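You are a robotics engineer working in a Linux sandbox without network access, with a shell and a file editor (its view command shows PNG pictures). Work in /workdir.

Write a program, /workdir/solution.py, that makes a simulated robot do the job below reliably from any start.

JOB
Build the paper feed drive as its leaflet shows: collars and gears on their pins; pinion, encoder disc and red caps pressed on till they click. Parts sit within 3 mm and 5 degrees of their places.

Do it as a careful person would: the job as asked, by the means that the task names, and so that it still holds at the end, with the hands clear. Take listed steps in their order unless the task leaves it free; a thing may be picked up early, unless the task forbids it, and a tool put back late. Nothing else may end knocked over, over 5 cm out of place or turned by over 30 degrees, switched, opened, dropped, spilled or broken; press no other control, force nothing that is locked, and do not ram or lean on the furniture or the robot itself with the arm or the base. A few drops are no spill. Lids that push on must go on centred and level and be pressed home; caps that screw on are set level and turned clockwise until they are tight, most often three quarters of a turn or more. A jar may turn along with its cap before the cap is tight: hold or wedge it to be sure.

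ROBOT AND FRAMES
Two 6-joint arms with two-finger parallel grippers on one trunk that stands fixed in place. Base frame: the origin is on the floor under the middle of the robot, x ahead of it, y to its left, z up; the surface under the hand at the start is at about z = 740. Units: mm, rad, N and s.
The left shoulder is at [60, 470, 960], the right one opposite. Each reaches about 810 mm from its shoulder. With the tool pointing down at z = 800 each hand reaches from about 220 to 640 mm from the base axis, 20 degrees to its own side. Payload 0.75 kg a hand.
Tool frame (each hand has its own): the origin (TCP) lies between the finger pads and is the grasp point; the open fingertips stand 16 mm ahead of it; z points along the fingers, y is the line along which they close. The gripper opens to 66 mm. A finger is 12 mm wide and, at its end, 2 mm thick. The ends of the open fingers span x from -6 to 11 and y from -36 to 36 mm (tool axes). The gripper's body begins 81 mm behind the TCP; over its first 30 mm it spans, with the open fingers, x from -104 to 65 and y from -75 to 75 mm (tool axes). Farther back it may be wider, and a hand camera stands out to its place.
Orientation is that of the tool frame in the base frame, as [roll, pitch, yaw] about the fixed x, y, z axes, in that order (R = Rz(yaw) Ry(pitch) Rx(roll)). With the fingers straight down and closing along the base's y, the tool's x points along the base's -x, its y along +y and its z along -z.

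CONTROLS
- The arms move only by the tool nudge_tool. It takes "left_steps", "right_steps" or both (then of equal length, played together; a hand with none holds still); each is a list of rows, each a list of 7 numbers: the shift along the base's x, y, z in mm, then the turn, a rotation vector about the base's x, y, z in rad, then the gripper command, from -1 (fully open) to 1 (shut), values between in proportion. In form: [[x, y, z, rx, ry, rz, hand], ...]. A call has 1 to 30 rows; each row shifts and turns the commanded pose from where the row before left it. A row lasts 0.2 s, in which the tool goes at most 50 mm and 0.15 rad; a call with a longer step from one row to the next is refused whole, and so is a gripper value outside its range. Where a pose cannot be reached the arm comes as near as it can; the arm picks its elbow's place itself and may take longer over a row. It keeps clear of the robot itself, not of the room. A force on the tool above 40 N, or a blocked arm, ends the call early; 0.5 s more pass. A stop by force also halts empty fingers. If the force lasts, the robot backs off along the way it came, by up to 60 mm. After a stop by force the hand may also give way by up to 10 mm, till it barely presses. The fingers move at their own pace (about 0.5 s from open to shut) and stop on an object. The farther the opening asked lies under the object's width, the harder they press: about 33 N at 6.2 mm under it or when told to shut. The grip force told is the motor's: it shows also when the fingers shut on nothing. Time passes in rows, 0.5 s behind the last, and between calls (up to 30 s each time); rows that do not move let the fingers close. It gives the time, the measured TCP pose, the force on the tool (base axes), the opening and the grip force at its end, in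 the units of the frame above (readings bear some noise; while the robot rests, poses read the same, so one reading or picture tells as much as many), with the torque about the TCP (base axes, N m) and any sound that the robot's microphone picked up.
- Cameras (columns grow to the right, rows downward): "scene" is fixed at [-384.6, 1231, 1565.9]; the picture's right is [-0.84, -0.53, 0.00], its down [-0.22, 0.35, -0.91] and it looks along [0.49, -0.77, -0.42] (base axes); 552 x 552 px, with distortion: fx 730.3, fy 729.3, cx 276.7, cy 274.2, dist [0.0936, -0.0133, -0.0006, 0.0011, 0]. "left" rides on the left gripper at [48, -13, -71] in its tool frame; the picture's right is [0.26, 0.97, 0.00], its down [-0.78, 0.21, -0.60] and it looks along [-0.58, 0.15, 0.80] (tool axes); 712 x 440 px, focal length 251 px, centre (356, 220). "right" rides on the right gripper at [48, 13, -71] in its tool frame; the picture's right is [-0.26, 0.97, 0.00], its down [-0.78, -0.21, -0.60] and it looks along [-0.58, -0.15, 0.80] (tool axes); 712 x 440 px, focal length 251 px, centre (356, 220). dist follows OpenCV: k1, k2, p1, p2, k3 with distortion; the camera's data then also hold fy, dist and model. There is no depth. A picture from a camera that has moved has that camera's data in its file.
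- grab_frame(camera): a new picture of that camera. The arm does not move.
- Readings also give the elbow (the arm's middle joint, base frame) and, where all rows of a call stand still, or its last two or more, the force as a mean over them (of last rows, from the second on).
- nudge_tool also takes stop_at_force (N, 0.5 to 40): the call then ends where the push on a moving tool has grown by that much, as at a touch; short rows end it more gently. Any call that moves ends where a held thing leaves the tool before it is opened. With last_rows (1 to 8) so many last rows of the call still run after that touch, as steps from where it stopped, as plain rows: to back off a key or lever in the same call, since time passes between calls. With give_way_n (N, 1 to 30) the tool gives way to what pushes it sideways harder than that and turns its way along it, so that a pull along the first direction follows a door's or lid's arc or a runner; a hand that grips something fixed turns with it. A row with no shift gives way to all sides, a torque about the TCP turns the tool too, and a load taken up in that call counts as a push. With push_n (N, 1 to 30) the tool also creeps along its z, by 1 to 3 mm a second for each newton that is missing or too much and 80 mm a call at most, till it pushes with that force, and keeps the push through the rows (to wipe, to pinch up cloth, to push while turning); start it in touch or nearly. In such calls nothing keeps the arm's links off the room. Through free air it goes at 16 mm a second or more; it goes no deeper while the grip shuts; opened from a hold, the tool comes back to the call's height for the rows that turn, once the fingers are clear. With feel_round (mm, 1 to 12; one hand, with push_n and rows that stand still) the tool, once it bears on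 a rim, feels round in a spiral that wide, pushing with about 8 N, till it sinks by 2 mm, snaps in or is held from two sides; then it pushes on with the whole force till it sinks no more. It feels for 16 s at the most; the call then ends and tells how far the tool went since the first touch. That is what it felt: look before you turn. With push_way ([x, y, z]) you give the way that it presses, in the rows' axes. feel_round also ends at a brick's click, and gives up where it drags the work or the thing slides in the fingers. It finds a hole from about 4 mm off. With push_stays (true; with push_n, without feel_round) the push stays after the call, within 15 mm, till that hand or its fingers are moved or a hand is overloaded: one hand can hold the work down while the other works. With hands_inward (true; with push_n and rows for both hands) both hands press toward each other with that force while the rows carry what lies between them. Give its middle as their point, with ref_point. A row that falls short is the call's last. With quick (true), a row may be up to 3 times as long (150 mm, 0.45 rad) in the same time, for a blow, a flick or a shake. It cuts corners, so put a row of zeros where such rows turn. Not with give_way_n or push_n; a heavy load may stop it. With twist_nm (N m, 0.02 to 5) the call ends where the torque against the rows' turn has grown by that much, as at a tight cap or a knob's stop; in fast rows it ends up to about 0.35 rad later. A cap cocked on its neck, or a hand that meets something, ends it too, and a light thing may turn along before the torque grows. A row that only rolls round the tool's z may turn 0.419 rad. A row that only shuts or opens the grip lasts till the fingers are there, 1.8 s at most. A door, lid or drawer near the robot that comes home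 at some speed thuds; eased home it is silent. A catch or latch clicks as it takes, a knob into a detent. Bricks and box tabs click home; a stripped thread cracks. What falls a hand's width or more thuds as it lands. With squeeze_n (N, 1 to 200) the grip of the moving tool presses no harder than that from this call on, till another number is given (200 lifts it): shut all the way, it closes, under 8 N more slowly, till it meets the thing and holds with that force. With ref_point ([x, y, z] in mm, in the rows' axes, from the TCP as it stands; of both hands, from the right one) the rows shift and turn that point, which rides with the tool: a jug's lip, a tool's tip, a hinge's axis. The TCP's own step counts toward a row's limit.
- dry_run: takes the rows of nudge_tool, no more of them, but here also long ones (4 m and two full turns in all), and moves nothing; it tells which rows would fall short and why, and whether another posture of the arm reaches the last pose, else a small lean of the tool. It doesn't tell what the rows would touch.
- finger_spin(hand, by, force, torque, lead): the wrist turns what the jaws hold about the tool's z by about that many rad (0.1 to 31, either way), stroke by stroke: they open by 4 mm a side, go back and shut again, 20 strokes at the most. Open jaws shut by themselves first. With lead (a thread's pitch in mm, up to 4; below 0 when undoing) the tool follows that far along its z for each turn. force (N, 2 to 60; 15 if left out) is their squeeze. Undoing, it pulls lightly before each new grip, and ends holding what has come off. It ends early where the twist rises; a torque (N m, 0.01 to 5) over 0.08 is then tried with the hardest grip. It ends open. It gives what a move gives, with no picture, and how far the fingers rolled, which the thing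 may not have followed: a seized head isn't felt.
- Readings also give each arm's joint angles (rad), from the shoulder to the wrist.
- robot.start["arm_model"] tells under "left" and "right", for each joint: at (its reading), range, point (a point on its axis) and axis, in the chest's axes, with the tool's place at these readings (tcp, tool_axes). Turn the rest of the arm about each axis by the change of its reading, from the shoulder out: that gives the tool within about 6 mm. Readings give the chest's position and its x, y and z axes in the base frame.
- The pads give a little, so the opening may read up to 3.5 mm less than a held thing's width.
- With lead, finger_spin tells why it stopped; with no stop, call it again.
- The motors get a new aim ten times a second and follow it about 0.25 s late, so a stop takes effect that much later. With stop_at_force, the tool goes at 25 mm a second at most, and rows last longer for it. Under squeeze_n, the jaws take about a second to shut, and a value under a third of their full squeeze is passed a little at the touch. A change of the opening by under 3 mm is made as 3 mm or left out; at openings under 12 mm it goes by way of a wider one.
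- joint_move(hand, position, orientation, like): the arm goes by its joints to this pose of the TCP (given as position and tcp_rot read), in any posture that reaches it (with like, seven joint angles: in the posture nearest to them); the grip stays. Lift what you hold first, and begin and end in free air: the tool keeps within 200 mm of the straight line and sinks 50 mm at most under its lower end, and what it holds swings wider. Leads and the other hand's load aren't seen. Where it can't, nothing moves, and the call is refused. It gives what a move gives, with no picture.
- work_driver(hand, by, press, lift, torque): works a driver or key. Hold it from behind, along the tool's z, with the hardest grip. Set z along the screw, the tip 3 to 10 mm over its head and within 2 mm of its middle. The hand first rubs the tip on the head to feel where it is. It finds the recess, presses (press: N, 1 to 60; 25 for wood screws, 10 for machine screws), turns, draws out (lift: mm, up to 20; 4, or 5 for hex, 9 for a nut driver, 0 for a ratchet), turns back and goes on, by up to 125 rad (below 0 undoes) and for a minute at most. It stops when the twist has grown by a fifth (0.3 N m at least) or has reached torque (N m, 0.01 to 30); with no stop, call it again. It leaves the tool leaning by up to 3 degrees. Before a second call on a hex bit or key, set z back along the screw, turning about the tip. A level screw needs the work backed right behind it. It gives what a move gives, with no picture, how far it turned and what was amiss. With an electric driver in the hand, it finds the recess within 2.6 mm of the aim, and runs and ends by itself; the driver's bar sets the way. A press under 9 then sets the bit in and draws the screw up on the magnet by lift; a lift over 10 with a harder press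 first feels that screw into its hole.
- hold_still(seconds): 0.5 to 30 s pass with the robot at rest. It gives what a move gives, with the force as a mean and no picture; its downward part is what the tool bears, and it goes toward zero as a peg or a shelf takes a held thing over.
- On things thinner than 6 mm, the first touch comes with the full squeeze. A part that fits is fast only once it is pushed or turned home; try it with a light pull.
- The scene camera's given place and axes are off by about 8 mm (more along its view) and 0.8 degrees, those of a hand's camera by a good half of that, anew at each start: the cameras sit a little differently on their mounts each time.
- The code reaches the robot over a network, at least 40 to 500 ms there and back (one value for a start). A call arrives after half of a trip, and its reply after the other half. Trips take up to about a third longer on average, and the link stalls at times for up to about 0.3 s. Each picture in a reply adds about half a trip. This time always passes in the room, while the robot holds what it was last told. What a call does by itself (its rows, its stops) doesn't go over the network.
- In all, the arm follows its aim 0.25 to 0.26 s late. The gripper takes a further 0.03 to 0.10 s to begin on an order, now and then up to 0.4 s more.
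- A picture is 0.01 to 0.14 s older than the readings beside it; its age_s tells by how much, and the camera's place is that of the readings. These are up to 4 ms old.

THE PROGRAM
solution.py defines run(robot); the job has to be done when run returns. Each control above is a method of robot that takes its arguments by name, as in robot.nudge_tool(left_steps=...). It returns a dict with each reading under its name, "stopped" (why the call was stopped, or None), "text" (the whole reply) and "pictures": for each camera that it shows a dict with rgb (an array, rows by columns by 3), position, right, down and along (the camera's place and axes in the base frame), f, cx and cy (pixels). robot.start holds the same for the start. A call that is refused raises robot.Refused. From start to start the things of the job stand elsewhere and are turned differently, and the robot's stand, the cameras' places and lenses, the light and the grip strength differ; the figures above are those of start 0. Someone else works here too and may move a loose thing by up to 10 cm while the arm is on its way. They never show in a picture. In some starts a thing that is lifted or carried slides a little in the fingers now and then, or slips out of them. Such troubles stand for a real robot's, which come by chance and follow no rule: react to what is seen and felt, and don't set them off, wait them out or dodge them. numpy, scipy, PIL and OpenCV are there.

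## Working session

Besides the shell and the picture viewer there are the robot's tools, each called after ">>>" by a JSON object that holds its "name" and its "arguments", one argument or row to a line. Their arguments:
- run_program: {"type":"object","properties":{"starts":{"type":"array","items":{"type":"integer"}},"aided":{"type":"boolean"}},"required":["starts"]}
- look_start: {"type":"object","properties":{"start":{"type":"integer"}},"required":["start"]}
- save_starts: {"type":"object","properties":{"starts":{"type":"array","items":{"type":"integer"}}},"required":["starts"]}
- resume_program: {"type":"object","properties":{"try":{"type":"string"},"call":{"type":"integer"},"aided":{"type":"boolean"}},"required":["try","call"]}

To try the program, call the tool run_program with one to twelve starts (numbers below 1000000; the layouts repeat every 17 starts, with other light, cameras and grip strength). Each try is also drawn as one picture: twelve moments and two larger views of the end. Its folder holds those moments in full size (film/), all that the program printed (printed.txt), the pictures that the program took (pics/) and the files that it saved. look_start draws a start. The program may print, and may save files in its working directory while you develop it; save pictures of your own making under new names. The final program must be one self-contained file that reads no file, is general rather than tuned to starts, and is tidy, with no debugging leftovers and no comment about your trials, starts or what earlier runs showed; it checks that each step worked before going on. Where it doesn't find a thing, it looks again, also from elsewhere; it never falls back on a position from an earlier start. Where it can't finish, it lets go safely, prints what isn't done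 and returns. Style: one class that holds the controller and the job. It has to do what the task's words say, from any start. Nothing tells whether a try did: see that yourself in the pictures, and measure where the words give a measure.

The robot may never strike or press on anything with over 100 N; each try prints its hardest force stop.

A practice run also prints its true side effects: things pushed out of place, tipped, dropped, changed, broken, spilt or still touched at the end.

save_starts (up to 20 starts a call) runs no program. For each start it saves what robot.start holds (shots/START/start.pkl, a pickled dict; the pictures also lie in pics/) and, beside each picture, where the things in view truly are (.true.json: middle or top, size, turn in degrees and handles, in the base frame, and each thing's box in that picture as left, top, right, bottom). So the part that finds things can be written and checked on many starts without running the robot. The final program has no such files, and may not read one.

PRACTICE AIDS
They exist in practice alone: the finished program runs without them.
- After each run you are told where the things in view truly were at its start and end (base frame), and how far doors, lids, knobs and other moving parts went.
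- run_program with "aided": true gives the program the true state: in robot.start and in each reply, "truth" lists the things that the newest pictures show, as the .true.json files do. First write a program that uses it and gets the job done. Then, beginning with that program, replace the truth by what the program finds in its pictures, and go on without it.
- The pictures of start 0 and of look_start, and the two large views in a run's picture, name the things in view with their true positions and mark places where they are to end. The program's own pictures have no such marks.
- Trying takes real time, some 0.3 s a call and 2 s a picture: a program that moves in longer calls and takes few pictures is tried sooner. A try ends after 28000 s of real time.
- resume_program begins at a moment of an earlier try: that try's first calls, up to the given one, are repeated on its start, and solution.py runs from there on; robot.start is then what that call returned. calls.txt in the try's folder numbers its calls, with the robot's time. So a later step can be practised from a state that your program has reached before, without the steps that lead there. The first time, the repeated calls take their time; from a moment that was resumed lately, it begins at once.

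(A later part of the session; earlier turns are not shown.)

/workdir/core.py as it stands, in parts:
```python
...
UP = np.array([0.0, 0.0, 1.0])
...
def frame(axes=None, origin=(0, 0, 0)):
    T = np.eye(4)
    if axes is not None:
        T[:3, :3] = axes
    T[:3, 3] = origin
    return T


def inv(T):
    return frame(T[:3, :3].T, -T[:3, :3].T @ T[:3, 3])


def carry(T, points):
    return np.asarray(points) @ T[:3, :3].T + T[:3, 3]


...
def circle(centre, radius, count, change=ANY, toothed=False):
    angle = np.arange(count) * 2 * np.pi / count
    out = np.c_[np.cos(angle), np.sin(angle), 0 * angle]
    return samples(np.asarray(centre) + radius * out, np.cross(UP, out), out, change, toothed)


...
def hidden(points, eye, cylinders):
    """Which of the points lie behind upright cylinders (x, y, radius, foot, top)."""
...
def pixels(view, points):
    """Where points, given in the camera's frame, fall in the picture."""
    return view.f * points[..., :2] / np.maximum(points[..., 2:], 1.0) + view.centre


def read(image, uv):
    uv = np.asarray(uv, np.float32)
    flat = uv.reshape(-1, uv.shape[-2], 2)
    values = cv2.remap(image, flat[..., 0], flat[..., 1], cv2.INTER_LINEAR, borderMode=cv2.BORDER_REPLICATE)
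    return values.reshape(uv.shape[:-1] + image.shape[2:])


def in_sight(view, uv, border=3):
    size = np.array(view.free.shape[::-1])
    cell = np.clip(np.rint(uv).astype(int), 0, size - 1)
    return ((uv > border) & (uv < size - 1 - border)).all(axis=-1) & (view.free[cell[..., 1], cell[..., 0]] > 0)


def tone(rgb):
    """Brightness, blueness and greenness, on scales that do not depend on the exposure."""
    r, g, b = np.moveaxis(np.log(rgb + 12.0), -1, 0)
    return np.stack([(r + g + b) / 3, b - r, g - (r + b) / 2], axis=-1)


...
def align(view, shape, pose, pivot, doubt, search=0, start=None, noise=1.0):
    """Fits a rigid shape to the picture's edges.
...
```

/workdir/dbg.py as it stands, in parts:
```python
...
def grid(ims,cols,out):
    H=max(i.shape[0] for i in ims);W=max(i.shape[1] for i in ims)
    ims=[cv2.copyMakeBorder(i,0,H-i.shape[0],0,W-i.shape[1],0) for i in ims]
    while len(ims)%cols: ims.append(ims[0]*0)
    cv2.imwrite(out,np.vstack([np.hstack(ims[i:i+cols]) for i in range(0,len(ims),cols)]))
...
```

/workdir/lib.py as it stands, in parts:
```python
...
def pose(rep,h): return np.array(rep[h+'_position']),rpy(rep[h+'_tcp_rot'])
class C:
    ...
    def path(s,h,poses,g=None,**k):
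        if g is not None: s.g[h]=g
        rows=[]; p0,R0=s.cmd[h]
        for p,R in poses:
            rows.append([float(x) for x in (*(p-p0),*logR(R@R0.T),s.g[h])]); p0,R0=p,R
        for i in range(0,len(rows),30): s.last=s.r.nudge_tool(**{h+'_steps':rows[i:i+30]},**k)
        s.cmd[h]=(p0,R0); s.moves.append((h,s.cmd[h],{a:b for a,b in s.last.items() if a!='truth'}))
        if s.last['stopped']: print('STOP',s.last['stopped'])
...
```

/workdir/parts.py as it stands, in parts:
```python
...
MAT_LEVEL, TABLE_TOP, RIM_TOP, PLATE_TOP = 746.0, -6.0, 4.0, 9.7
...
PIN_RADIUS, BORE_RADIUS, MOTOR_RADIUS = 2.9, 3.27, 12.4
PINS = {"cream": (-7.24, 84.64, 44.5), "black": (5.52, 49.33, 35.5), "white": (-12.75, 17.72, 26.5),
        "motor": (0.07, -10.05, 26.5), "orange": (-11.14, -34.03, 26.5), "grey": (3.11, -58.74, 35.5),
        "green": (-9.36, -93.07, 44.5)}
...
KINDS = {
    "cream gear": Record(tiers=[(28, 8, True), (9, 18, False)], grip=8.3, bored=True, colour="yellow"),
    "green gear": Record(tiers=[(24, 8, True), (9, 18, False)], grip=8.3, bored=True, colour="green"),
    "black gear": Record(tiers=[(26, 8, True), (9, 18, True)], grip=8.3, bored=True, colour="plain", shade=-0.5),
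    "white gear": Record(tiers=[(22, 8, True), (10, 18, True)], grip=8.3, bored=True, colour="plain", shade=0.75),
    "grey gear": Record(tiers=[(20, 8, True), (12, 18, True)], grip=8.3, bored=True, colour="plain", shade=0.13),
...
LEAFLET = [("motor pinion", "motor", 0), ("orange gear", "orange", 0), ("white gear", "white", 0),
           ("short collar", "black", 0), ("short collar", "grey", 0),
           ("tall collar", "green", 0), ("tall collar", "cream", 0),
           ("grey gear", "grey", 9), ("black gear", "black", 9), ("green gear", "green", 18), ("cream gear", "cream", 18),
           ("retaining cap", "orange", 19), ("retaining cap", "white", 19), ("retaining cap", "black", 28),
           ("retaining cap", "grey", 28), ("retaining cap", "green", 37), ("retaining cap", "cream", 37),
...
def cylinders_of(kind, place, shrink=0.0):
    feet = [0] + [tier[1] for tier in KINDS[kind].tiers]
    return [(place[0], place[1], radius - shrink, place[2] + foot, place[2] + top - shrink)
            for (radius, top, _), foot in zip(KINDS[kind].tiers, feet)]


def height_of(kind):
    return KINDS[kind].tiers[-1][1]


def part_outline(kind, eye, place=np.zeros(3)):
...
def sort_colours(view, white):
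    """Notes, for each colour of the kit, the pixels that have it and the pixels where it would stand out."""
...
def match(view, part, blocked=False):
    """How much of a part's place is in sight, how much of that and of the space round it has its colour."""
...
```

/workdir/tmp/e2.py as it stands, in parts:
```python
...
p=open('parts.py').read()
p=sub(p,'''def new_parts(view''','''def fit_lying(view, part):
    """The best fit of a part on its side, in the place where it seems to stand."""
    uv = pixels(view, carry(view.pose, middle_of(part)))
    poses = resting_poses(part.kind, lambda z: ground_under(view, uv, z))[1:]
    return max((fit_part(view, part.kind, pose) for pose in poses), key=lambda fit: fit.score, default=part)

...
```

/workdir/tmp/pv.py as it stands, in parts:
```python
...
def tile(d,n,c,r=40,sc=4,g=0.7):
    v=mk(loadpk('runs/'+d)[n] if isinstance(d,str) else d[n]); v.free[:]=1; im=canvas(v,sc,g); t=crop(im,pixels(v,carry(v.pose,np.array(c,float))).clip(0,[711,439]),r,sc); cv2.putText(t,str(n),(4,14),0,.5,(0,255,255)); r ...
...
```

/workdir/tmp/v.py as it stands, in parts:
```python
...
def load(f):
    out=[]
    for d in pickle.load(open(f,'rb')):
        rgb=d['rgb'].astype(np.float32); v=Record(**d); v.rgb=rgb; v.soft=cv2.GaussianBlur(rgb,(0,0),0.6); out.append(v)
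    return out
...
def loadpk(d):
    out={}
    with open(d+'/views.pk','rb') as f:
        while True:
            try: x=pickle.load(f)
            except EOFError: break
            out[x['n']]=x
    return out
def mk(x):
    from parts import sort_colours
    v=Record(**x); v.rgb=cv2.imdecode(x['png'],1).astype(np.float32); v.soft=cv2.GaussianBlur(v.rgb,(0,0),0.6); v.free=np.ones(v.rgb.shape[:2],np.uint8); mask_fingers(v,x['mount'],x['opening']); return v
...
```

```bash
cd /workdir && cat exp.py mk.py tmp/v.py tmp/pv.py tmp/ed.py tmp/stat.py tmp/hard.py tmp/x3.py; ls runs | tail -30; nproc; free -g
```

```text
import sys,os; sys.path.insert(0,'/workdir')
from main import *
import main
import pickle,time,traceback
np.set_printoptions(precision=2,suppress=True,linewidth=170)
USUAL=('position','tcp_rot','force','moment','grip_width','grip_force','joint angles','elbow','mean force')
class Spy:
    def __init__(s,robot,job): s.r=robot; s.job=job; s.start=robot.start; s.Refused=robot.Refused; s.calls=0
    def nudge_tool(s,**k):
        s.calls+=1; r=s.r.nudge_tool(**k)
        t=[l for l in r['text'].split('\n') if l and not l.startswith(('chest','truth','time','head pan','stops so','left joints allow','right joints allow')+tuple(h+'_'+u for h in SIDE for u in USUAL))]
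        if t: s.job.say('   | EVENT',t)
        return r
    def grab_frame(s,**k):
        s.calls+=1; return s.r.grab_frame(**k)
class Exp(Job):
    n=0; time=0; RESUME=None
    def say(s,*a):
        if a[0]=='TROUBLE' and isinstance(a[1],Exception) and type(a[1]) is not RuntimeError: a+=(traceback.format_exc(),)
        s.f.write(" ".join(map(str,a))+"\n"); s.f.flush()
    def __init__(s,robot):
        s.f=open('out.txt','w'); main.print=lambda *a:(s.say('TROUBLE',*a),print(f't={s.time:.0f}',*a)); super().__init__(Spy(robot,s))
        if s.RESUME: s.restore(*s.RESUME)
    def start_arm(s,hand): return Record() if s.RESUME else super().start_arm(hand)
    def picture(s,arm):
        r=s.robot.grab_frame(camera=arm.hand); v=make_view(r['pictures'][arm.hand]); mask_fingers(v,arm.mount,arm.opening); v.truth=r.get('truth'); s.n+=1; v.n=s.n; return v
    def locate(s,arm,v,start=None):
        super().locate(arm,v,start); s.say(f'   look#{v.n}',arm.hand[0],v.fit.count,round(v.fit.support,2),v.step[:3],np.degrees(v.step[3:]))
        d=dict(n=v.n,png=cv2.imencode('.png',v.rgb.astype(np.uint8))[1],f=v.f,centre=v.centre,pose=v.pose,truth=v.truth,hand=arm.hand,board=s.board(arm),mount=arm.mount,opening=arm.opening,q=inverse(arm.hand,arm.read),fitpose=v.fit.pose,
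             white=arm.white,load=arm.load and (arm.load.kind,arm.load.pose),fitted=[(p.kind,p.pose) for p in s.fitted],loose=[(p.kind,p.pose,p.sure) for p in s.loose])
        with open('views.pk','ab') as f: pickle.dump(d,f)
        return v
    def learn(s,arm,goal,change,way,rows):
        m=forward(arm.hand,goal)[1]@(goal-inverse(arm.hand,arm.read)); super().learn(arm,goal,change,way,rows); s.say('      miss' if np.linalg.norm(m[:3])<6 else '      BIGMISS',arm.hand[0],rows,m[:3],m[3:]*1000)
    def note(s,arm,r):
        super().note(arm,r); arm.force=np.array(r[arm.hand+'_force']); s.time=r['time']
    def move(s,arm,pose,pace=38.,free=True):
        super().move(arm,pose,pace,free)
        if not free: s.say('      moved',(s.tool(arm)-pose)[:3,3],'F',arm.force,'load',s.load_at(arm) if arm.load else '')
    def push(s,arm,pose,force,sway=0.):
        r=super().push(arm,pose,force,sway); s.say('      pushed',force,(s.tool(arm)-pose)[:3,3],'F',arm.force,round(arm.opening,1),'load',s.load_at(arm) if arm.load else '',s.clicked); return r
    def scan(s,arm,v):
        old=list(s.loose); super().scan(arm,v)
        for p in old:
            if p.sure and not any(p is q for q in s.loose): s.say('    GONE',p.kind,middle_of(p))
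        for p in s.loose:
            if not any(p is q for q in old): s.say('    new',p.kind,middle_of(p),'up' if upright(p) else f'LYING {p.pose[:3,2]}',p.sure,round(p.score,2),round(p.rival,2))
    def advance(s,failures):
        with open('state.pk','ab') as f: pickle.dump((s.robot.calls,s.time,{k:v for k,v in vars(s).items() if k in ('arms','fitted','last_seen','sought','n','fallen')},[Record(kind=p.kind,pose=p.pose,sure=p.sure) for p in s.loose]),f)
        s.say('ADVANCE call',s.robot.calls); super().advance(failures)
    def plan(s,kind,seat):
        p=super().plan(kind,seat)
        s.say(f'PLAN t={s.time:.0f}',kind,seat,p.arm.hand,round(p.cost,2),middle_of(p.part),'lean',round(np.arccos(-p.pose[2,2]),2),s.joints(p.arm,p.pose),p.spot,round(p.pitch,2),getattr(p,'pitch_after','')); return p
    def fit_load(s,arm,L,v,doubt=HELD):
        old=L.pose; h=UP*(KINDS[L.kind].grip+4); f=super().fit_load(arm,L,v,doubt); d=step_of(inv(old)@L.pose,h)
        s.say('    SLID' if abs(d[2])>1 or abs(d[4])>.03 else '    held',round(arm.opening,1),round(f,2),d[:3],np.degrees(d[3:5]),'at',carry(L.pose,UP*KINDS[L.kind].grip)); return f
    def inspect(s,arm,part,pin,like):
        r=super().inspect(arm,part,pin,like); s.say('    SEATED',part.kind,r and round(r,1),s.clicked); return r
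    def thread(s,arm,pin,seat):
        s.say('  thread',pin); super().thread(arm,pin,seat); s.say('  threaded',inverse(arm.hand,arm.read))
    def doubt_part(s,part,why):
        s.say('    opening',s.busy.opening); super().doubt_part(part,why)
    def press_on_top(s,*a):
        s.say('  TOPPRESS'); super().press_on_top(*a)
    def restore(s,folder,call):
        with open(f'/workdir/runs/{folder}/state.pk','rb') as f:
            while True:
                c,t,d,loose=pickle.load(f)
                if c==call: break
        vars(s).update(d); s.loose=loose; s.robot.calls=call; s.busy=min(s.arms,key=lambda a:a.away)
        for a in s.arms: s.note(a,s.robot.start) if a.hand+'_force' in s.robot.start else None
def run(robot,Kind=None):
    s=(Kind or Exp)(robot)
    try: s.build()
    except Exception: s.say(traceback.format_exc()); print('CRASH',sys.exc_info()[1])
    s.say('END',s.time,len(s.fitted)); print('END',s.time,len(s.fitted))
"""mk.py dev|final [extra.py]: concatenates the modules into solution.py"""
import sys,re
HEAD='''"""Builds the paper feed drive: finds plate and parts with the hand cameras and fits them in the leaflet's order."""
from collections import Counter
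from functools import lru_cache
from itertools import product
from types import SimpleNamespace as Record

import cv2
import numpy as np
from scipy.ndimage import maximum_filter1d
from scipy.spatial import ConvexHull, cKDTree
from scipy.spatial.transform import Rotation
'''
def body(f): return re.sub(r'^(from \S+ import .*|import (cv2|numpy).*)\n','',open(f).read(),flags=re.M).strip('\n')
s=HEAD+'\n'+'\n\n\n'.join(body(f) for f in ('core.py','parts.py','main.py'))+'\n'
if sys.argv[1]=='dev':
    e=open('exp.py').read().replace("import sys,os; sys.path.insert(0,'/workdir')\nfrom main import *\nimport main\n","import sys,builtins\n").replace("main.print=lambda *a:(s.say('TROUBLE',*a),print(","globals()['print']=lambda *a:(s.say('TROUBLE',*a),builtins.print(").replace("; print(","; builtins.print(")
    s+='\n\n'+e
    for f in sys.argv[2:]: s+='\n'+open(f).read()
else: s+='\n\ndef run(robot):\n    Job(robot).build()\n'
open('solution.py','w').write(s)
import sys; sys.path.insert(0,'/workdir')
from parts import *
from dbg import *
import glob
def load(f):
    out=[]
    for d in pickle.load(open(f,'rb')):
        rgb=d['rgb'].astype(np.float32); v=Record(**d); v.rgb=rgb; v.soft=cv2.GaussianBlur(rgb,(0,0),0.6); out.append(v)
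    return out
TR=pickle.load(open('/workdir/tmp/truth.pkl','rb'))
def truth_parts(v,start):
    o=TR[start%17][0]
    return [(t['name'],np.r_[np.array(t['centre'][:2])-o[:2],t['foot_top_z'][0]-746],t['tilt']) for t in (v.truth or []) if t['name'] in KINDS]
def silhouette(v,kind,pose,shape=None):
    m=np.zeros(v.free.shape,np.uint8)
    for x,y,r,a,b in cylinders_of(kind,np.zeros(3)):
        P=np.vstack([circle([0,0,z],r,32)[:,:3] for z in (a,b)]); C=carry(v.pose@pose,P)
        if C[:,2].min()<20: return m
        cv2.fillConvexPoly(m,cv2.convexHull(np.rint(pixels(v,C)*8).astype(np.int32)),1,8,3)
    return m
def mat_colour(v):
    g=ground_grid(*MAT,6).reshape(-1,3); g=g[~on_plate(g,10)]; C=carry(v.pose,g); uv=pixels(v,C); k=in_sight(v,uv)&(C[:,2]>30)
    return np.median(read(v.soft,uv[k][None])[0],0) if k.sum()>30 else None
def loadpk(d):
    out={}
    with open(d+'/views.pk','rb') as f:
        while True:
            try: x=pickle.load(f)
            except EOFError: break
            out[x['n']]=x
    return out
def mk(x):
    from parts import sort_colours
    v=Record(**x); v.rgb=cv2.imdecode(x['png'],1).astype(np.float32); v.soft=cv2.GaussianBlur(v.rgb,(0,0),0.6); v.free=np.ones(v.rgb.shape[:2],np.uint8); mask_fingers(v,x['mount'],x['opening']); return v
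def crop(im,c,r,sc):
    c=np.rint(np.asarray(c)*sc).astype(int); r=int(r*sc); im=cv2.copyMakeBorder(im,r,r,r,r,0); return im[c[1]:c[1]+2*r,c[0]:c[0]+2*r].copy()
import sys; sys.path.insert(0,'/workdir/tmp')
from v import *
def tile(d,n,c,r=40,sc=4,g=0.7):
    v=mk(loadpk('runs/'+d)[n] if isinstance(d,str) else d[n]); v.free[:]=1; im=canvas(v,sc,g); t=crop(im,pixels(v,carry(v.pose,np.array(c,float))).clip(0,[711,439]),r,sc); cv2.putText(t,str(n),(4,14),0,.5,(0,255,255)); return t
if __name__=='__main__':
    A=loadpk('runs/019_start82'); B=loadpk('runs/017_start1')
    ims=[tile(A,n,[70.2,317.7,1.7]) for n in (15,16,17,18)]+[tile(A,n,[-137.7,96.5,8]) for n in (21,22,26,28)]+[tile(A,31,[0,-10,20]),tile(B,13,[-149,203.6,14]),tile(B,14,[-149,203.6,14]),tile(B,17,[0,-10,20])]
    grid(ims,4,'tmp/a.png')
def sub(s,a,b,n=1):
    assert s.count(a)>=1 and (n==0 or s.count(a)==n),(a,s.count(a)); return s.replace(a,b)
def redef(s,name,new,nxt=None):
    import re
    a=s.index(f'    def {name}('); m=re.search(r'\n\n    (def |# ---)',s[a:]); b=a+m.start()+1 if m else len(s)
    return s[:a]+new.strip('\n')+'\n'+s[b:]
import sys,re,glob
from collections import defaultdict
S=defaultdict(list); T=defaultdict(list)
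for d in sorted(g for p in sys.argv[1:] for g in glob.glob('runs/'+p+'*')):
    st=d.split('start')[1]; kind=None; tries=0; q3=0; top=False; on=False; relays=0; pushes=0; done=False
    for l in open(d+'/out.txt'):
        if l.startswith('PLAN'): kind=' '.join(l.split()[2:4]); tries=0; top=False; done=False; relays+= ' None ' not in l
        if l.startswith('  thread '): on=True; tries=0
        if on and (' held ' in l or 'SLID' in l): tries+=1
        if l.startswith('  threaded'): on=False; q3=float(l.replace('[',' ').split()[3]); T[kind].append(tries)
        if 'TOPPRESS' in l: top=True
        if 'pushed' in l and l.strip().endswith('True') and not done: S[kind].append(f"{l.split()[1]}{'T'*top}({q3:.1f})"); done=True
        if 'stopped' in l and 'EVENT' in l: print('  STOP',st,kind,q3)
    print(st,'relays',relays,end='; ')
print()
for k,v in S.items(): print('click',k,' '.join(v))
for k,v in T.items(): print('tries',k,''.join(map(str,v)))
import sys; sys.path.insert(0,'/workdir/tmp')
from v import *
from main import *
def state(folder,idx):
    S=[]
    with open(f'runs/{folder}/state.pk','rb') as f:
        while True:
            try: S.append(pickle.load(f))
            except EOFError: break
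    c,t,d,loose=S[idx] if idx<100 else next(x for x in S if x[0]==idx)
    s=Job.__new__(Job); vars(s).update(d); s.loose=loose; return s,c
if __name__=='__main__':
    s,c=state('024_start116',1); print(c); part=[p for p in s.loose if p.kind=='motor pinion'][0]; print(middle_of(part),part.pose[:3,2]); arm=s.arms[0]; print(arm.state)
    ob=s.obstacles(part); axis=part.pose[:3,2]; kind=part.kind
    for lean in (.6,.45,.3,.15,0,-.15):
      for pitch in (-QUARTER,QUARTER):
        for dh in (-.3,0,.3):
            h=np.arctan2(axis[1],axis[0])+np.pi*(pitch<0)+dh
            pose=frame(about(2,h),ground_of(part))@inv(footing(kind,hold_of(kind,lean,pitch),pitch)); q=s.joints(arm,pose)
            if abs(h%(2*np.pi)-np.pi)>2 or strain(q)<3: print(lean,round(pitch,1),dh,'h',round((h+np.pi)%(2*np.pi)-np.pi,2),'strain %.2f'%strain(q),q.round(2),'clear',[round(s.clearance(arm,pose,o,ob),1) for o in (15,20,25)])
class X(Exp):
    RESUME=("024_start110",472)
    def push2(self, arm, pose, force, sway):
        q = self.joints(arm, raised(pose, (self.tool(arm) - pose)[2, 3]))
        tool, slope = forward(arm.hand, q)
        outward = unit((tool[:3, 3] - shoulder(arm.hand)) * [1, 1, 0])
        way = np.clip(-force * slope[2] / 200, -1, 1)
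        corners = [self.aim_for(arm, q, way) + (side * outward - force * UP) @ slope[:3] / STIFFNESS for side in sway]
        aims = self.timed(arm, [inverse(arm.hand, arm.aim)] + corners, 4)
        self.send(arm, aims + aims[-1:] * 2)
        self.say('      swayed',force,sway,(self.tool(arm)-pose)[:3,3],'F',arm.force,'M',arm.wrench[3:],self.clicked)
    def press(s,arm,pose,forces):
        if arm.load is not None: return super().press(arm,pose,(5,))
        s.say('   Q',inverse(arm.hand,arm.read),'lean',np.arccos(-pose[2,2]))
        s.push(arm,pose,2.5); s.look(arm)
        for f in (6,9,12,15,18,21,24,27,30):
            for sway in ((0,),(.25*f,0),(-.25*f,0)):
                if s.clicked or (s.tool(arm)-pose)[2,3]>8: break
                s.push2(arm,pose,f,sway)
        s.look(arm); s.ease(arm)
_run=run
def run(robot): _run(robot,X)
024_start108
024_start109
024_start110
024_start111
024_start112
024_start113
024_start114
024_start115
024_start116
024_start117
024_start119
024_start123
025_start108
025_start110
025_start113
025_start116
025_start119
026_start110
027_start115
027_start118
027_start120
027_start121
027_start122
027_start124
027_start127
027_start130
027_start132
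027_start133
027_start140
027_start150
2
               total        used        free      shared  buff/cache   available
Mem:               3           0           3           0           0           3
Swap:              0           0           0
```

```bash
cd /workdir && cat dbg.py && cat > tmp/s1.py <<'E'
import sys; sys.path.insert(0,'/workdir/tmp')
from pv import *
A=loadpk('runs/027_start130'); B=loadpk('runs/027_start132')
ims=[]
for D,ns in ((A,(77,78)),(B,(32,33))):
    for n in ns:
        x=D[n]; kind,pose=x['fitted'][-1]; v=mk(x); sort_colours(v,x['white'])
        print(n,kind,pose[:3,3],[ (t['name'],t.get('centre')) for t in x['truth'] if t['name']==kind])
        ims.append(tile(D,n,pose[:3,3]+[0,0,9],r=70,sc=3,g=0.9))
grid(ims,2,'tmp/a.png')
E
python3 tmp/s1.py; grep -n -A8 "look#76" runs/027_start130/out.txt | head -30; grep -n -B12 -A8 "look#32" runs/027_start132/out.txt | head -40
```

```text
import cv2,numpy as np,pickle
from core import *
np.set_printoptions(precision=2,suppress=True,linewidth=170)
def canvas(view,sc=2,gamma=0.7):
    im=(255*(view.rgb[:,:,::-1]/255)**gamma).astype(np.uint8)
    im=im.copy(); im[view.free==0]=(im[view.free==0]*0.6+[40,0,40]).astype(np.uint8)
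    return cv2.resize(im,None,fx=sc,fy=sc,interpolation=cv2.INTER_CUBIC)
def dots(im,uv,col,sc=2,r=1):
    for p in uv:
        if np.all(np.abs(p)<3000): cv2.circle(im,tuple(np.rint(((p+0.5)*sc-0.5)*8).astype(int)),int(r*8),col,-1,cv2.LINE_AA,3)
def show_fit(im,fit,sc=2):
    if fit.count:
        dots(im,fit.scan.uv[fit.agree>0.3],(0,255,0),sc); dots(im,fit.scan.uv[fit.agree<=0.3],(0,0,255),sc)
def grid(ims,cols,out):
    H=max(i.shape[0] for i in ims);W=max(i.shape[1] for i in ims)
    ims=[cv2.copyMakeBorder(i,0,H-i.shape[0],0,W-i.shape[1],0) for i in ims]
    while len(ims)%cols: ims.append(ims[0]*0)
    cv2.imwrite(out,np.vstack([np.hstack(ims[i:i+cols]) for i in range(0,len(ims),cols)]))
def nominal(s):
    al=unit(np.array([-0.5765,0.1525*s,0.8027])); r=np.array([0.2563*s,0.9666,0]); r=unit(r-al*(r@al))
    return frame(np.array([r,np.cross(al,r),al]).T,[48,-13.*s,-71.5])
def given(P): return frame(np.array([P['right'],P['down'],P['along']]).T,P['position'])
def plot(series,w=400,h=230,lines=False,title=''):
    im=np.full((h,w,3),255,np.uint8); X=np.concatenate([s[0] for s in series]); Y=np.concatenate([s[1] for s in series])
    x0,x1,y0,y1=X.min(),X.max()+1e-9,Y.min(),Y.max()+1e-9
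    f=lambda x,y:np.c_[35+(np.asarray(x)-x0)/(x1-x0)*(w-42),h-18-(np.asarray(y)-y0)/(y1-y0)*(h-26)]
    def ticks(a,b):
        s=10**np.floor(np.log10((b-a)/4)); s*=min([1,2,5,10],key=lambda k:abs((b-a)/(k*s)-6)); return np.arange(np.ceil(a/s),b/s)*s
    for t in ticks(x0,x1): p=f([t,t],[y0,y1]).astype(int); cv2.line(im,p[0],p[1],(220,)*3); cv2.putText(im,f'{t:g}',(p[0,0]-8,h-4),0,.35,0)
    for t in ticks(y0,y1): p=f([x0,x1],[t,t]).astype(int); cv2.line(im,p[0],p[1],(220,)*3); cv2.putText(im,f'{t:g}',(1,p[0,1]+3),0,.35,0)
    for (x,y),c in zip(series,[(200,60,0),(0,60,230),(0,160,0),(160,0,160)]*3):
        p=f(x,y); dots(im,p,c,1,1.8)
        if lines: cv2.polylines(im,[p.astype(np.int32)],False,c,1,cv2.LINE_AA)
    cv2.putText(im,title,(40,12),0,.4,0); return im
77 grey gear [  3.11 -58.74  18.7 ] [('grey gear', [578.0, -79.0, 774.0])]
78 grey gear [  3.11 -58.74  18.7 ] [('grey gear', [578.0, -79.0, 774.0])]
32 white gear [-12.75  17.72   9.7 ] [('white gear', [412.0, 47.0, 765.0])]
33 white gear [-12.75  17.72   9.7 ] [('white gear', [412.0, 47.0, 765.0])]
365:   look#76 r 453 0.6 [-0.01  0.14  0.19] [ 0.01  0.01 -0.02]
366-    held 22.4 0.6 [-0.03 -0.01 -0.08] [0.01 0.  ] at [ 2.12 -0.2  13.13]
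367-      miss r 3 [ 0.72  0.51 -0.6 ] [-1.64 -3.76 -2.77]
368-      miss r 2 [-0.68  0.71  1.19] [ 0.79 -2.68 -0.84]
369-      miss r 2 [0.02 0.91 1.6 ] [3.76 0.08 1.04]
370-      miss r 2 [0.82 0.31 2.2 ] [ 0.23 -4.36  2.22]
371-      moved [-0.25  1.15  1.11] F [ 5.6  4.4 -1. ] load [  2.79 -58.74  41.83]
372-      moved [-0.15  0.78  0.2 ] F [-1.6  0.1 -0.8] load [  2.88 -57.93  34.03]
373-      moved [ 0.33 -0.04 -1.14] F [ 2.1  1.1 -1.9] load [  3.35 -58.81  18.54]
142-  thread white
143-      miss r 26 [-0.79 -1.43 -1.04] [-2.29  0.78 -1.44]
144-   look#31 r 304 0.54 [0.6  0.4  0.41] [ 0.15 -0.05 -0.11]
145-    held 18.2 0.43 [ 0.18  0.09 -0.1 ] [ 0.08 -0.02] at [ 3.45 -0.14 14.16]
146-      miss r 3 [-0.41 -0.64 -0.24] [-2.7  -1.74 -0.84]
147-      moved [0.26 0.36 2.51] F [-1.6 -3.9 -1.5] load [-12.93  17.47  34.22]
148-      pushed 2.5 [-0.29 -0.4  -4.1 ] F [3.2 6.2 5.6] 18.2 load [-13.06  17.41  33.61] False
149-      moved [-0.32 -0.19  1.89] F [ -5.6 -10.6  -0.8] load [-13.03  17.58  27.53]
150-      moved [-0.11 -0.29  0.71] F [-4.7 -8.6 -1.4] load [-12.86  17.48  12.25]
151-  threaded [ 1.07  0.92  1.1  -0.39  0.78 -2.13]
152-      moved [-0.34 -0.13 -2.38] F [ 7.4 15.3 -3.1] load 
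153-      miss r 10 [-0.79 -0.14  1.32] [ 0.69 -0.14  2.44]
154:   look#32 r 521 0.53 [-0.44 -1.11  0.06] [-0.26  0.05  0.01]
155-      miss r 10 [1.72 1.47 4.07] [ 7.88 -4.42 -0.64]
156-   look#33 r 367 0.45 [ 1.15  0.36 -1.38] [ 0.07 -0.25 -0.06]
157-    SEATED white gear None False
158-TROUBLE the white gear does not sit on its pin
159-      moved [-0.51 -0.08  0.32] F [ 2.5  4.4 -1.9] load 
160-      miss r 3 [ 0.01 -0.21  0.39] [ 1.85 -2.26  0.69]
161-ADVANCE call 117
162-      miss r 5 [-1.48 -0.62 -0.96] [-0.81  4.73  3.05]
```

View /workdir/tmp/a.png

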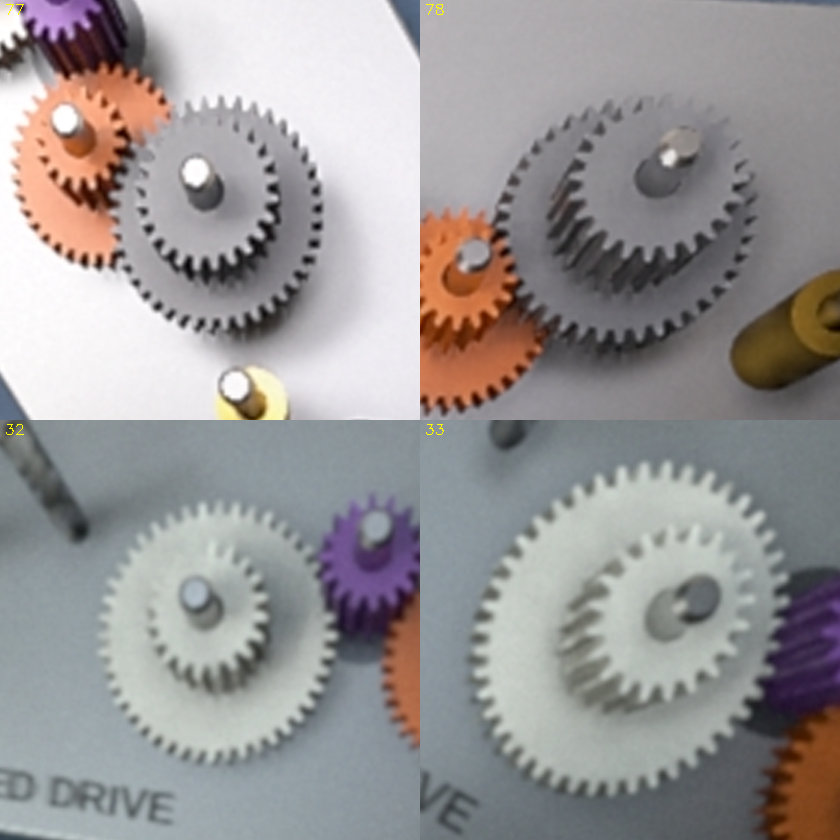

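```bash
cd /workdir && cat > tmp/s2.py <<'E'
import sys; sys.path.insert(0,'/workdir/tmp')
from v import *
import re
from collections import defaultdict
def fit_on(view,kind,place,pin,others,height=0):
    solids=[s for k,p in others for s in cylinders_of(k,p[:3,3]-place,0.3)]
    if KINDS[kind].bored: solids.append((0,0,PIN_RADIUS+0.5,height_of(kind)-1,PLATE_TOP+PINS[pin][2]-place[2]))
    def shape(eye):
        e=part_outline(kind,eye); return e[~hidden(e[:,:3],eye,solids)]
    fit=align(view,shape,view.pose@frame(None,place+UP*height),np.zeros(3),[.3,.3,4,.003,.003,1e-4],10)
    pose=inv(view.pose)@fit.pose
    return fit.support,fit.count,pose[2,3]-place[2],match(view,Record(kind=kind,pose=pose)).fill
R=[]
for d in sorted(glob.glob('runs/027_*')+glob.glob('runs/024_*')):
    D=loadpk(d); last=None; ins=[]
    for l in open(d+'/out.txt'):
        m=re.match(r'\s+look#(\d+)',l)
        if m: last=int(m[1])
        if 'SEATED' in l: ins.append((last,l.split()[-2]))
    for n,res in ins:
        x=D[n]; v=mk(x); sort_colours(v,x['white']); i=len(x['fitted'])-1; kind,pin,lv=LEAFLET[i]
        place=np.array([*PINS[pin][:2],PLATE_TOP+lv])
        R.append((d,n,kind,1,res,fit_on(v,kind,place,pin,x['fitted'][:-1])))
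        if i+1<len(LEAFLET):
            kind,pin,lv=LEAFLET[i+1]; place=np.array([*PINS[pin][:2],PLATE_TOP+lv])
            R.append((d,n,kind,0,'',fit_on(v,kind,place,pin,x['fitted'])))
pickle.dump(R,open('tmp/s2.pkl','wb'))
for k in KINDS:
    for t in (1,0):
        a=np.array([r[5] for r in R if r[2]==k and r[3]==t and r[5][1]>25])
        if len(a): print(k,t,len(a),'support',np.percentile(a[:,0],[0,10,50,90,100]),'dz',np.percentile(a[:,2],[0,10,50,90,100]),'fill',np.percentile(a[:,3],[0,50,100]))
E
time python3 tmp/s2.py
```

```text
cream gear 1 19 support [0.42 0.48 0.56 0.67 0.68] dz [-1.89 -1.71 -1.3  -0.25  0.18] fill [0.85 0.97 0.98]
cream gear 0 19 support [0.06 0.14 0.18 0.23 0.24] dz [-2.98 -1.24  2.78 14.43 16.36] fill [0.05 0.13 0.33]
green gear 1 19 support [0.39 0.41 0.46 0.52 0.55] dz [-1.65 -1.32 -1.01 -0.11  0.36] fill [0.9  0.94 0.95]
green gear 0 10 support [0.08 0.12 0.15 0.19 0.29] dz [-5.85 -2.95  1.29  3.95  4.2 ] fill [0. 0. 0.]
black gear 1 19 support [0.49 0.5  0.56 0.61 0.66] dz [-2.95 -2.78 -1.65 -1.39 -1.23] fill [0. 0. 0.]
black gear 0 13 support [0.13 0.13 0.15 0.22 0.23] dz [-10.53  -9.22  -3.77   6.81   9.49] fill [0. 0. 0.]
white gear 1 23 support [0.32 0.37 0.52 0.62 0.66] dz [-5.72 -4.88 -3.33 -2.21 -0.7 ] fill [0. 0. 0.]
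white gear 0 23 support [0.03 0.05 0.08 0.13 0.14] dz [-12.82  -9.82  -7.36  11.25  13.53] fill [0. 0. 0.]
grey gear 1 20 support [0.27 0.35 0.44 0.52 0.58] dz [-2.69 -2.14 -1.5  -0.63 -0.11] fill [0. 0. 0.]
grey gear 0 18 support [0.07 0.1  0.13 0.24 0.27] dz [ 5.27  5.93 10.54 12.18 14.64] fill [0. 0. 0.]
orange gear 1 23 support [0.41 0.48 0.58 0.68 0.75] dz [-3.45 -3.3  -2.1  -1.24 -0.89] fill [0.93 0.95 0.96]
orange gear 0 37 support [0.05 0.09 0.11 0.16 0.25] dz [-16.02  -6.9    6.44  13.14  14.23] fill [0. 0. 0.]
motor pinion 1 37 support [0.37 0.54 0.6  0.7  0.74] dz [-0.77 -0.33  0.5   1.47  2.09] fill [0.76 0.84 0.87]
tall collar 1 42 support [0.82 0.92 0.95 0.98 1.02] dz [-1.36 -0.84 -0.02  0.75  2.12] fill [0.64 0.81 0.87]
tall collar 0 35 support [0.04 0.05 0.11 0.16 0.19] dz [-0.62  5.24 12.09 16.06 16.5 ] fill [0.   0.   0.08]
short collar 1 44 support [0.69 0.93 0.96 0.98 1.02] dz [-1.32 -0.58  0.05  1.26  1.8 ] fill [0.64 0.81 0.91]
short collar 0 32 support [0.01 0.04 0.1  0.34 0.42] dz [-15.2  -12.03   9.67  14.03  17.81] fill [0.   0.   0.01]
retaining cap 1 114 support [0.77 0.83 0.93 0.97 0.99] dz [-0.92 -0.45 -0.01  0.53  1.12] fill [0.62 0.92 1.  ]
retaining cap 0 110 support [0.01 0.13 0.27 0.43 0.58] dz [-21.27 -12.91  -2.09  10.6   13.5 ] fill [0.   0.   0.05]
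encoder disc 1 33 support [0.57 0.59 0.63 0.68 0.71] dz [-0.25  0.02  0.48  1.9   2.08] fill [0. 0. 0.]
encoder disc 0 18 support [0.2  0.21 0.29 0.32 0.34] dz [11.49 11.86 12.82 15.04 17.43] fill [0. 0. 0.]
real	0m32.486s
user	0m50.169s
sys	0m1.043s
```

```bash
cd /workdir && cat > tmp/s3.py <<'E'
import sys; sys.path.insert(0,'/workdir/tmp')
from v import *
from scipy.ndimage import gaussian_filter1d as gf
def teeth(view,kind,place,solids):
    eye=inv(view.pose)[:3,3]; shares=[]
    for radius,top,toothed in KINDS[kind].tiers[:1]:
        rim=circle(place+UP*top,radius+0.2,12*radius)[:,:3]
        uv=pixels(view,carry(view.pose,rim)); shade=tone(read(view.soft,uv))[:,0]
        ripple=shade-gf(shade,4,mode='wrap')
        wave=np.abs(gf(ripple*np.exp(2j*np.pi*np.arange(len(rim))/6),9,mode='wrap'))
        share=2*wave**2/(gf(ripple**2,9,mode='wrap')+0.008**2)
        ok=in_sight(view,uv)&~hidden(rim,eye,solids+cylinders_of(kind,place,-1)[1:])
        shares.append(share[ok])
    s=np.concatenate(shares)
    return s.mean() if len(s)>60 else 0
R=pickle.load(open('tmp/s2.pkl','rb')); out=[]; cache={}
H=np.arange(-8,26,1.0)
for d,n,kind,t,res,f in R:
    if not KINDS[kind].tiers[0][2]: continue
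    if d not in cache: cache={d:loadpk(d)}
    x=cache[d][n]; v=mk(x); i=len(x['fitted'])-t; _,pin,lv=LEAFLET[i]; place=np.array([*PINS[pin][:2],PLATE_TOP+lv])
    solids=[s for k,p in x['fitted'][:i] for s in cylinders_of(k,p[:3,3],0.3)]
    s=np.array([teeth(v,kind,place+UP*h,solids) for h in H]); w=np.maximum(s-0.8*s.max(),0)+1e-9
    out.append((kind,t,s.max(),(w@H)/w.sum(),s[8]))
    if res=='None' or (t and s.max()<.5): print(d,n,kind,s.round(1))
for k in KINDS:
    for t in (1,0):
        a=np.array([r[2:] for r in out if r[0]==k and r[1]==t])
        if len(a): print(k,t,len(a),'max',np.percentile(a[:,0],[0,10,50,90,100]),'dz',np.percentile(a[:,1],[0,10,50,90,100]),'at0',np.percentile(a[:,2],[0,50,100]))
E
time python3 tmp/s3.py
```

```text
runs/027_start130 78 grey gear [0.2 0.3 0.3 0.4 0.6 0.7 0.8 0.7 0.6 0.5 0.3 0.3 0.2 0.2 0.1 0.1 0.1 0.1 0.1 0.2 0.1 0.1 0.1 0.1 0.2 0.1 0.1 0.1 0.1 0.1 0.1 0.1 0.1 0.1]
runs/027_start132 33 white gear [0.4 0.4 0.5 0.6 0.7 0.8 0.9 0.9 0.9 0.7 0.5 0.4 0.3 0.2 0.2 0.2 0.2 0.2 0.2 0.2 0.2 0.2 0.1 0.1 0.1 0.1 0.1 0.1 0.1 0.1 0.1 0.1 0.1 0.1]
cream gear 1 19 max [0.64 0.75 0.88 0.92 0.94] dz [-3.37 -2.99 -2.61 -2.01 -1.34] at0 [0.56 0.79 0.85]
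cream gear 0 19 max [0.04 0.05 0.07 0.1  0.1 ] dz [-2.14  0.29  2.    4.58 14.23] at0 [0.01 0.06 0.1 ]
green gear 1 19 max [0.72 0.74 0.77 0.8  0.81] dz [-3.2  -3.03 -2.69 -2.08 -1.6 ] at0 [0.57 0.67 0.72]
green gear 0 19 max [0.   0.   0.07 0.1  0.17] dz [-1.83 -0.85  4.57 13.23 18.04] at0 [0.   0.06 0.14]
black gear 1 19 max [0.7  0.74 0.8  0.84 0.85] dz [-4.   -3.65 -2.76 -2.23 -2.2 ] at0 [0.52 0.71 0.83]
black gear 0 20 max [0.   0.   0.03 0.07 0.15] dz [-6.    0.98  8.9  14.78 23.  ] at0 [0.   0.02 0.08]
white gear 1 23 max [0.78 0.85 0.9  0.93 0.95] dz [-3.24 -3.01 -2.11 -1.36 -0.98] at0 [0.54 0.78 0.87]
white gear 0 23 max [0.02 0.03 0.04 0.06 0.09] dz [-8.    1.06  6.87 15.72 18.08] at0 [0.01 0.02 0.07]
grey gear 1 20 max [0.63 0.72 0.78 0.81 0.84] dz [-3.52 -3.03 -2.36 -1.87 -1.75] at0 [0.47 0.65 0.79]
grey gear 0 20 max [0.03 0.06 0.08 0.1  0.11] dz [ 5.83  6.81 12.87 21.25 22.44] at0 [0.01 0.05 0.09]
orange gear 1 23 max [0.61 0.68 0.71 0.77 0.78] dz [-5.17 -4.55 -3.69 -2.98 -2.81] at0 [0.43 0.57 0.69]
orange gear 0 37 max [0.05 0.05 0.07 0.09 0.13] dz [-3.31  6.14 10.19 15.89 21.05] at0 [0.01 0.03 0.08]
motor pinion 1 37 max [0.55 0.57 0.59 0.6  0.61] dz [-1.47 -1.39 -0.75  1.08  1.43] at0 [0.49 0.57 0.61]
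real	0m7.689s
user	0m7.313s
sys	0m0.364s
```

```bash
cd /workdir && grep -n "collar\|look#" runs/027_start133/out.txt | grep -B1 "collar" | head -70
```

```text
9:   look#4 r 469 0.68 [ 0.01 -0.01 -0.02] [ 0.01 -0.01  0.01]
11:    new tall collar [-26.22 176.57   8.98] up True 0.85 0.73
12:    new short collar [-101.49  175.29    4.49] up True 0.9 0.74
13:    new short collar [-98.06  23.38   4.49] up True 0.94 0.78
14:    new tall collar [-147.62   51.38    8.99] up False 0.9 0.88
--
34:   look#9 r 298 0.78 [0.91 0.49 0.22] [-0.13 -0.18 -0.06]
35:    new tall collar [-146.77   51.8     8.99] up False 0.96 0.9
--
41:   look#11 l 394 0.75 [-0.04 -0.04  0.01] [-0.01 -0.04  0.01]
42:    new short collar [-144.29   52.72    4.5 ] up True 1.01 0.92
--
223:   look#53 l 521 0.59 [-0.27  0.08  0.01] [-0.08  0.04  0.11]
226:PLAN t=371 short collar [ 5.52 49.33  9.7 ] left 0.37 [-98.06  23.38   4.49] lean 0.47 [ 0.84  0.76  1.52 -0.6   0.58 -1.96] None 0.0 
--
247:   look#58 l 689 0.62 [-0.61 -0.34 -0.26] [-0.08  0.08 -0.02]
248:    SEATED short collar 1.0 False
250:PLAN t=402 short collar [  3.11 -58.74   9.7 ] left 0.7 [-144.29   52.72    4.5 ] lean 0.63 [ 0.95  0.66  1.82 -1.17  0.55 -1.21] None 0.0 
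--
276:   look#64 l 484 0.54 [-0.21 -0.1  -0.6 ] [ 0.35 -0.07 -0.31]
277:    SEATED short collar 0.1 False
--
302:   look#75 l 165 0.83 [ 0.88  0.13 -0.35] [ 0.04 -0.11 -0.03]
303:PLAN t=502 tall collar [ -9.36 -93.07   9.7 ] left 0.45 [-26.22 176.57   8.98] lean 0.63 [ 0.61  0.72  1.67 -1.03  0.59 -1.37] None 0.0 
--
324:   look#80 l 781 0.58 [-0.11 -0.33  0.01] [ 0.09 -0.03  0.12]
325:    SEATED tall collar 0.4 False
--
350:   look#91 l 161 0.82 [ 0.73  0.23 -0.4 ] [ 0.12 -0.06 -0.11]
351:TROUBLE no way was found to take the tall collar to its pin
--
377:   look#102 l 86 0.73 [ 0.37 -0.06  0.74] [ 0.09 -0.07 -0.15]
378:TROUBLE no way was found to take the tall collar to its pin
--
406:   look#113 l 54 0.75 [0.8  0.84 1.23] [ 0.08 -0.16 -0.04]
407:TROUBLE no way was found to take the tall collar to its pin
--
434:   look#124 l 98 0.81 [ 0.75  0.48 -0.75] [ 0.13 -0.12 -0.07]
435:TROUBLE no way was found to take the tall collar to its pin
--
463:   look#135 l 137 0.59 [ 0.24 -0.17 -1.01] [-0.04  0.   -0.03]
464:TROUBLE no way was found to take the tall collar to its pin
--
492:   look#146 l 76 0.62 [0.23 0.1  0.31] [ 0.06 -0.03 -0.1 ]
493:TROUBLE no way was found to take the tall collar to its pin
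--
520:   look#157 l 163 0.82 [ 0.47  0.2  -0.55] [ 0.07 -0.03 -0.04]
521:TROUBLE no way was found to take the tall collar to its pin
--
547:   look#168 l 86 0.74 [ 0.44 -0.12  1.24] [ 0.08 -0.09 -0.16]
548:TROUBLE no way was found to take the tall collar to its pin
--
576:   look#179 l 52 0.77 [1.08 0.35 1.39] [-0.02 -0.23 -0.04]
577:TROUBLE no way was found to take the tall collar to its pin
--
604:   look#190 l 101 0.8 [ 0.76 -0.18 -0.78] [ 0.02 -0.12 -0.11]
605:TROUBLE no way was found to take the tall collar to its pin
608:TROUBLE not done: the tall collar on the cream pin
```

```bash
cd /workdir && sed -n 250,277p runs/027_start133/out.txt | grep -v miss; cat > tmp/s4.py <<'E'
import sys; sys.path.insert(0,'/workdir/tmp')
from pv import *
A=loadpk('runs/027_start133')
ims=[tile(A,n,[-146.8,51.8,9],r=35,sc=4,g=0.9) for n in (4,9,11,59,60,61)]+[tile(A,n,[3.1,-58.7,25],r=35,sc=4,g=0.9) for n in (63,64)]
grid(ims,4,'tmp/a.png')
E
python3 tmp/s4.py
```

```text
PLAN t=402 short collar [  3.11 -58.74   9.7 ] left 0.7 [-144.29   52.72    4.5 ] lean 0.63 [ 0.95  0.66  1.82 -1.17  0.55 -1.21] None 0.0 
   look#59 l 130 0.62 [-0.74  0.09  0.23] [-0.04  0.06 -0.06]
   look#60 l 50 0.76 [-0.41  0.31 -0.19] [ 0.05  0.05 -0.04]
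      moved [ 0.09 -0.85  1.11] F [ 0.1 -2.2 -1.5] load 
   look#61 l 28 0.71 [-0.15  0.04 -0.05] [-0.    0.01  0.03]
    SLID 12.7 0.64 [-0.13 -0.25  4.85] [-0.06 -2.57] at [5.56 1.06 9.48]
  thread grey
   look#62 l 192 0.61 [2.12 0.76 0.66] [ 0.05 -0.43  0.13]
    held 12.7 0.68 [-0.14  0.42  0.03] [-0.01 -0.01] at [5.46 0.64 9.38]
      moved [-0.09 -1.23  2.56] F [ 16.7 -12.9  -2.6] load [  2.47 -59.46  43.31]
      pushed 2.5 [-0.95 -0.66 -4.97] F [-2.9  2.7  3.8] 12.7 load [  2.19 -59.36  41.7 ] False
      moved [ 0.09 -0.92  2.54] F [ 7.8 -6.4 -1.5] load [  3.2  -59.65  36.23]
      moved [-0.42 -0.66  0.67] F [ 1.1 -0.5 -0.8] load [  2.67 -59.38  20.86]
      moved [ 0.01 -0.92 -0.11] F [-11.3   8.7   0.1] load [  3.14 -59.63  14.57]
  threaded [0.66 1.11 0.82 0.29 0.71 2.61]
      moved [ 0.63  0.85 -1.89] F [ 14.6 -10.7  -4.1] load 
   look#63 l 490 0.52 [ 0.43 -0.35  0.2 ] [-0.26  0.14  0.24]
   look#64 l 484 0.54 [-0.21 -0.1  -0.6 ] [ 0.35 -0.07 -0.31]
    SEATED short collar 0.1 False
```

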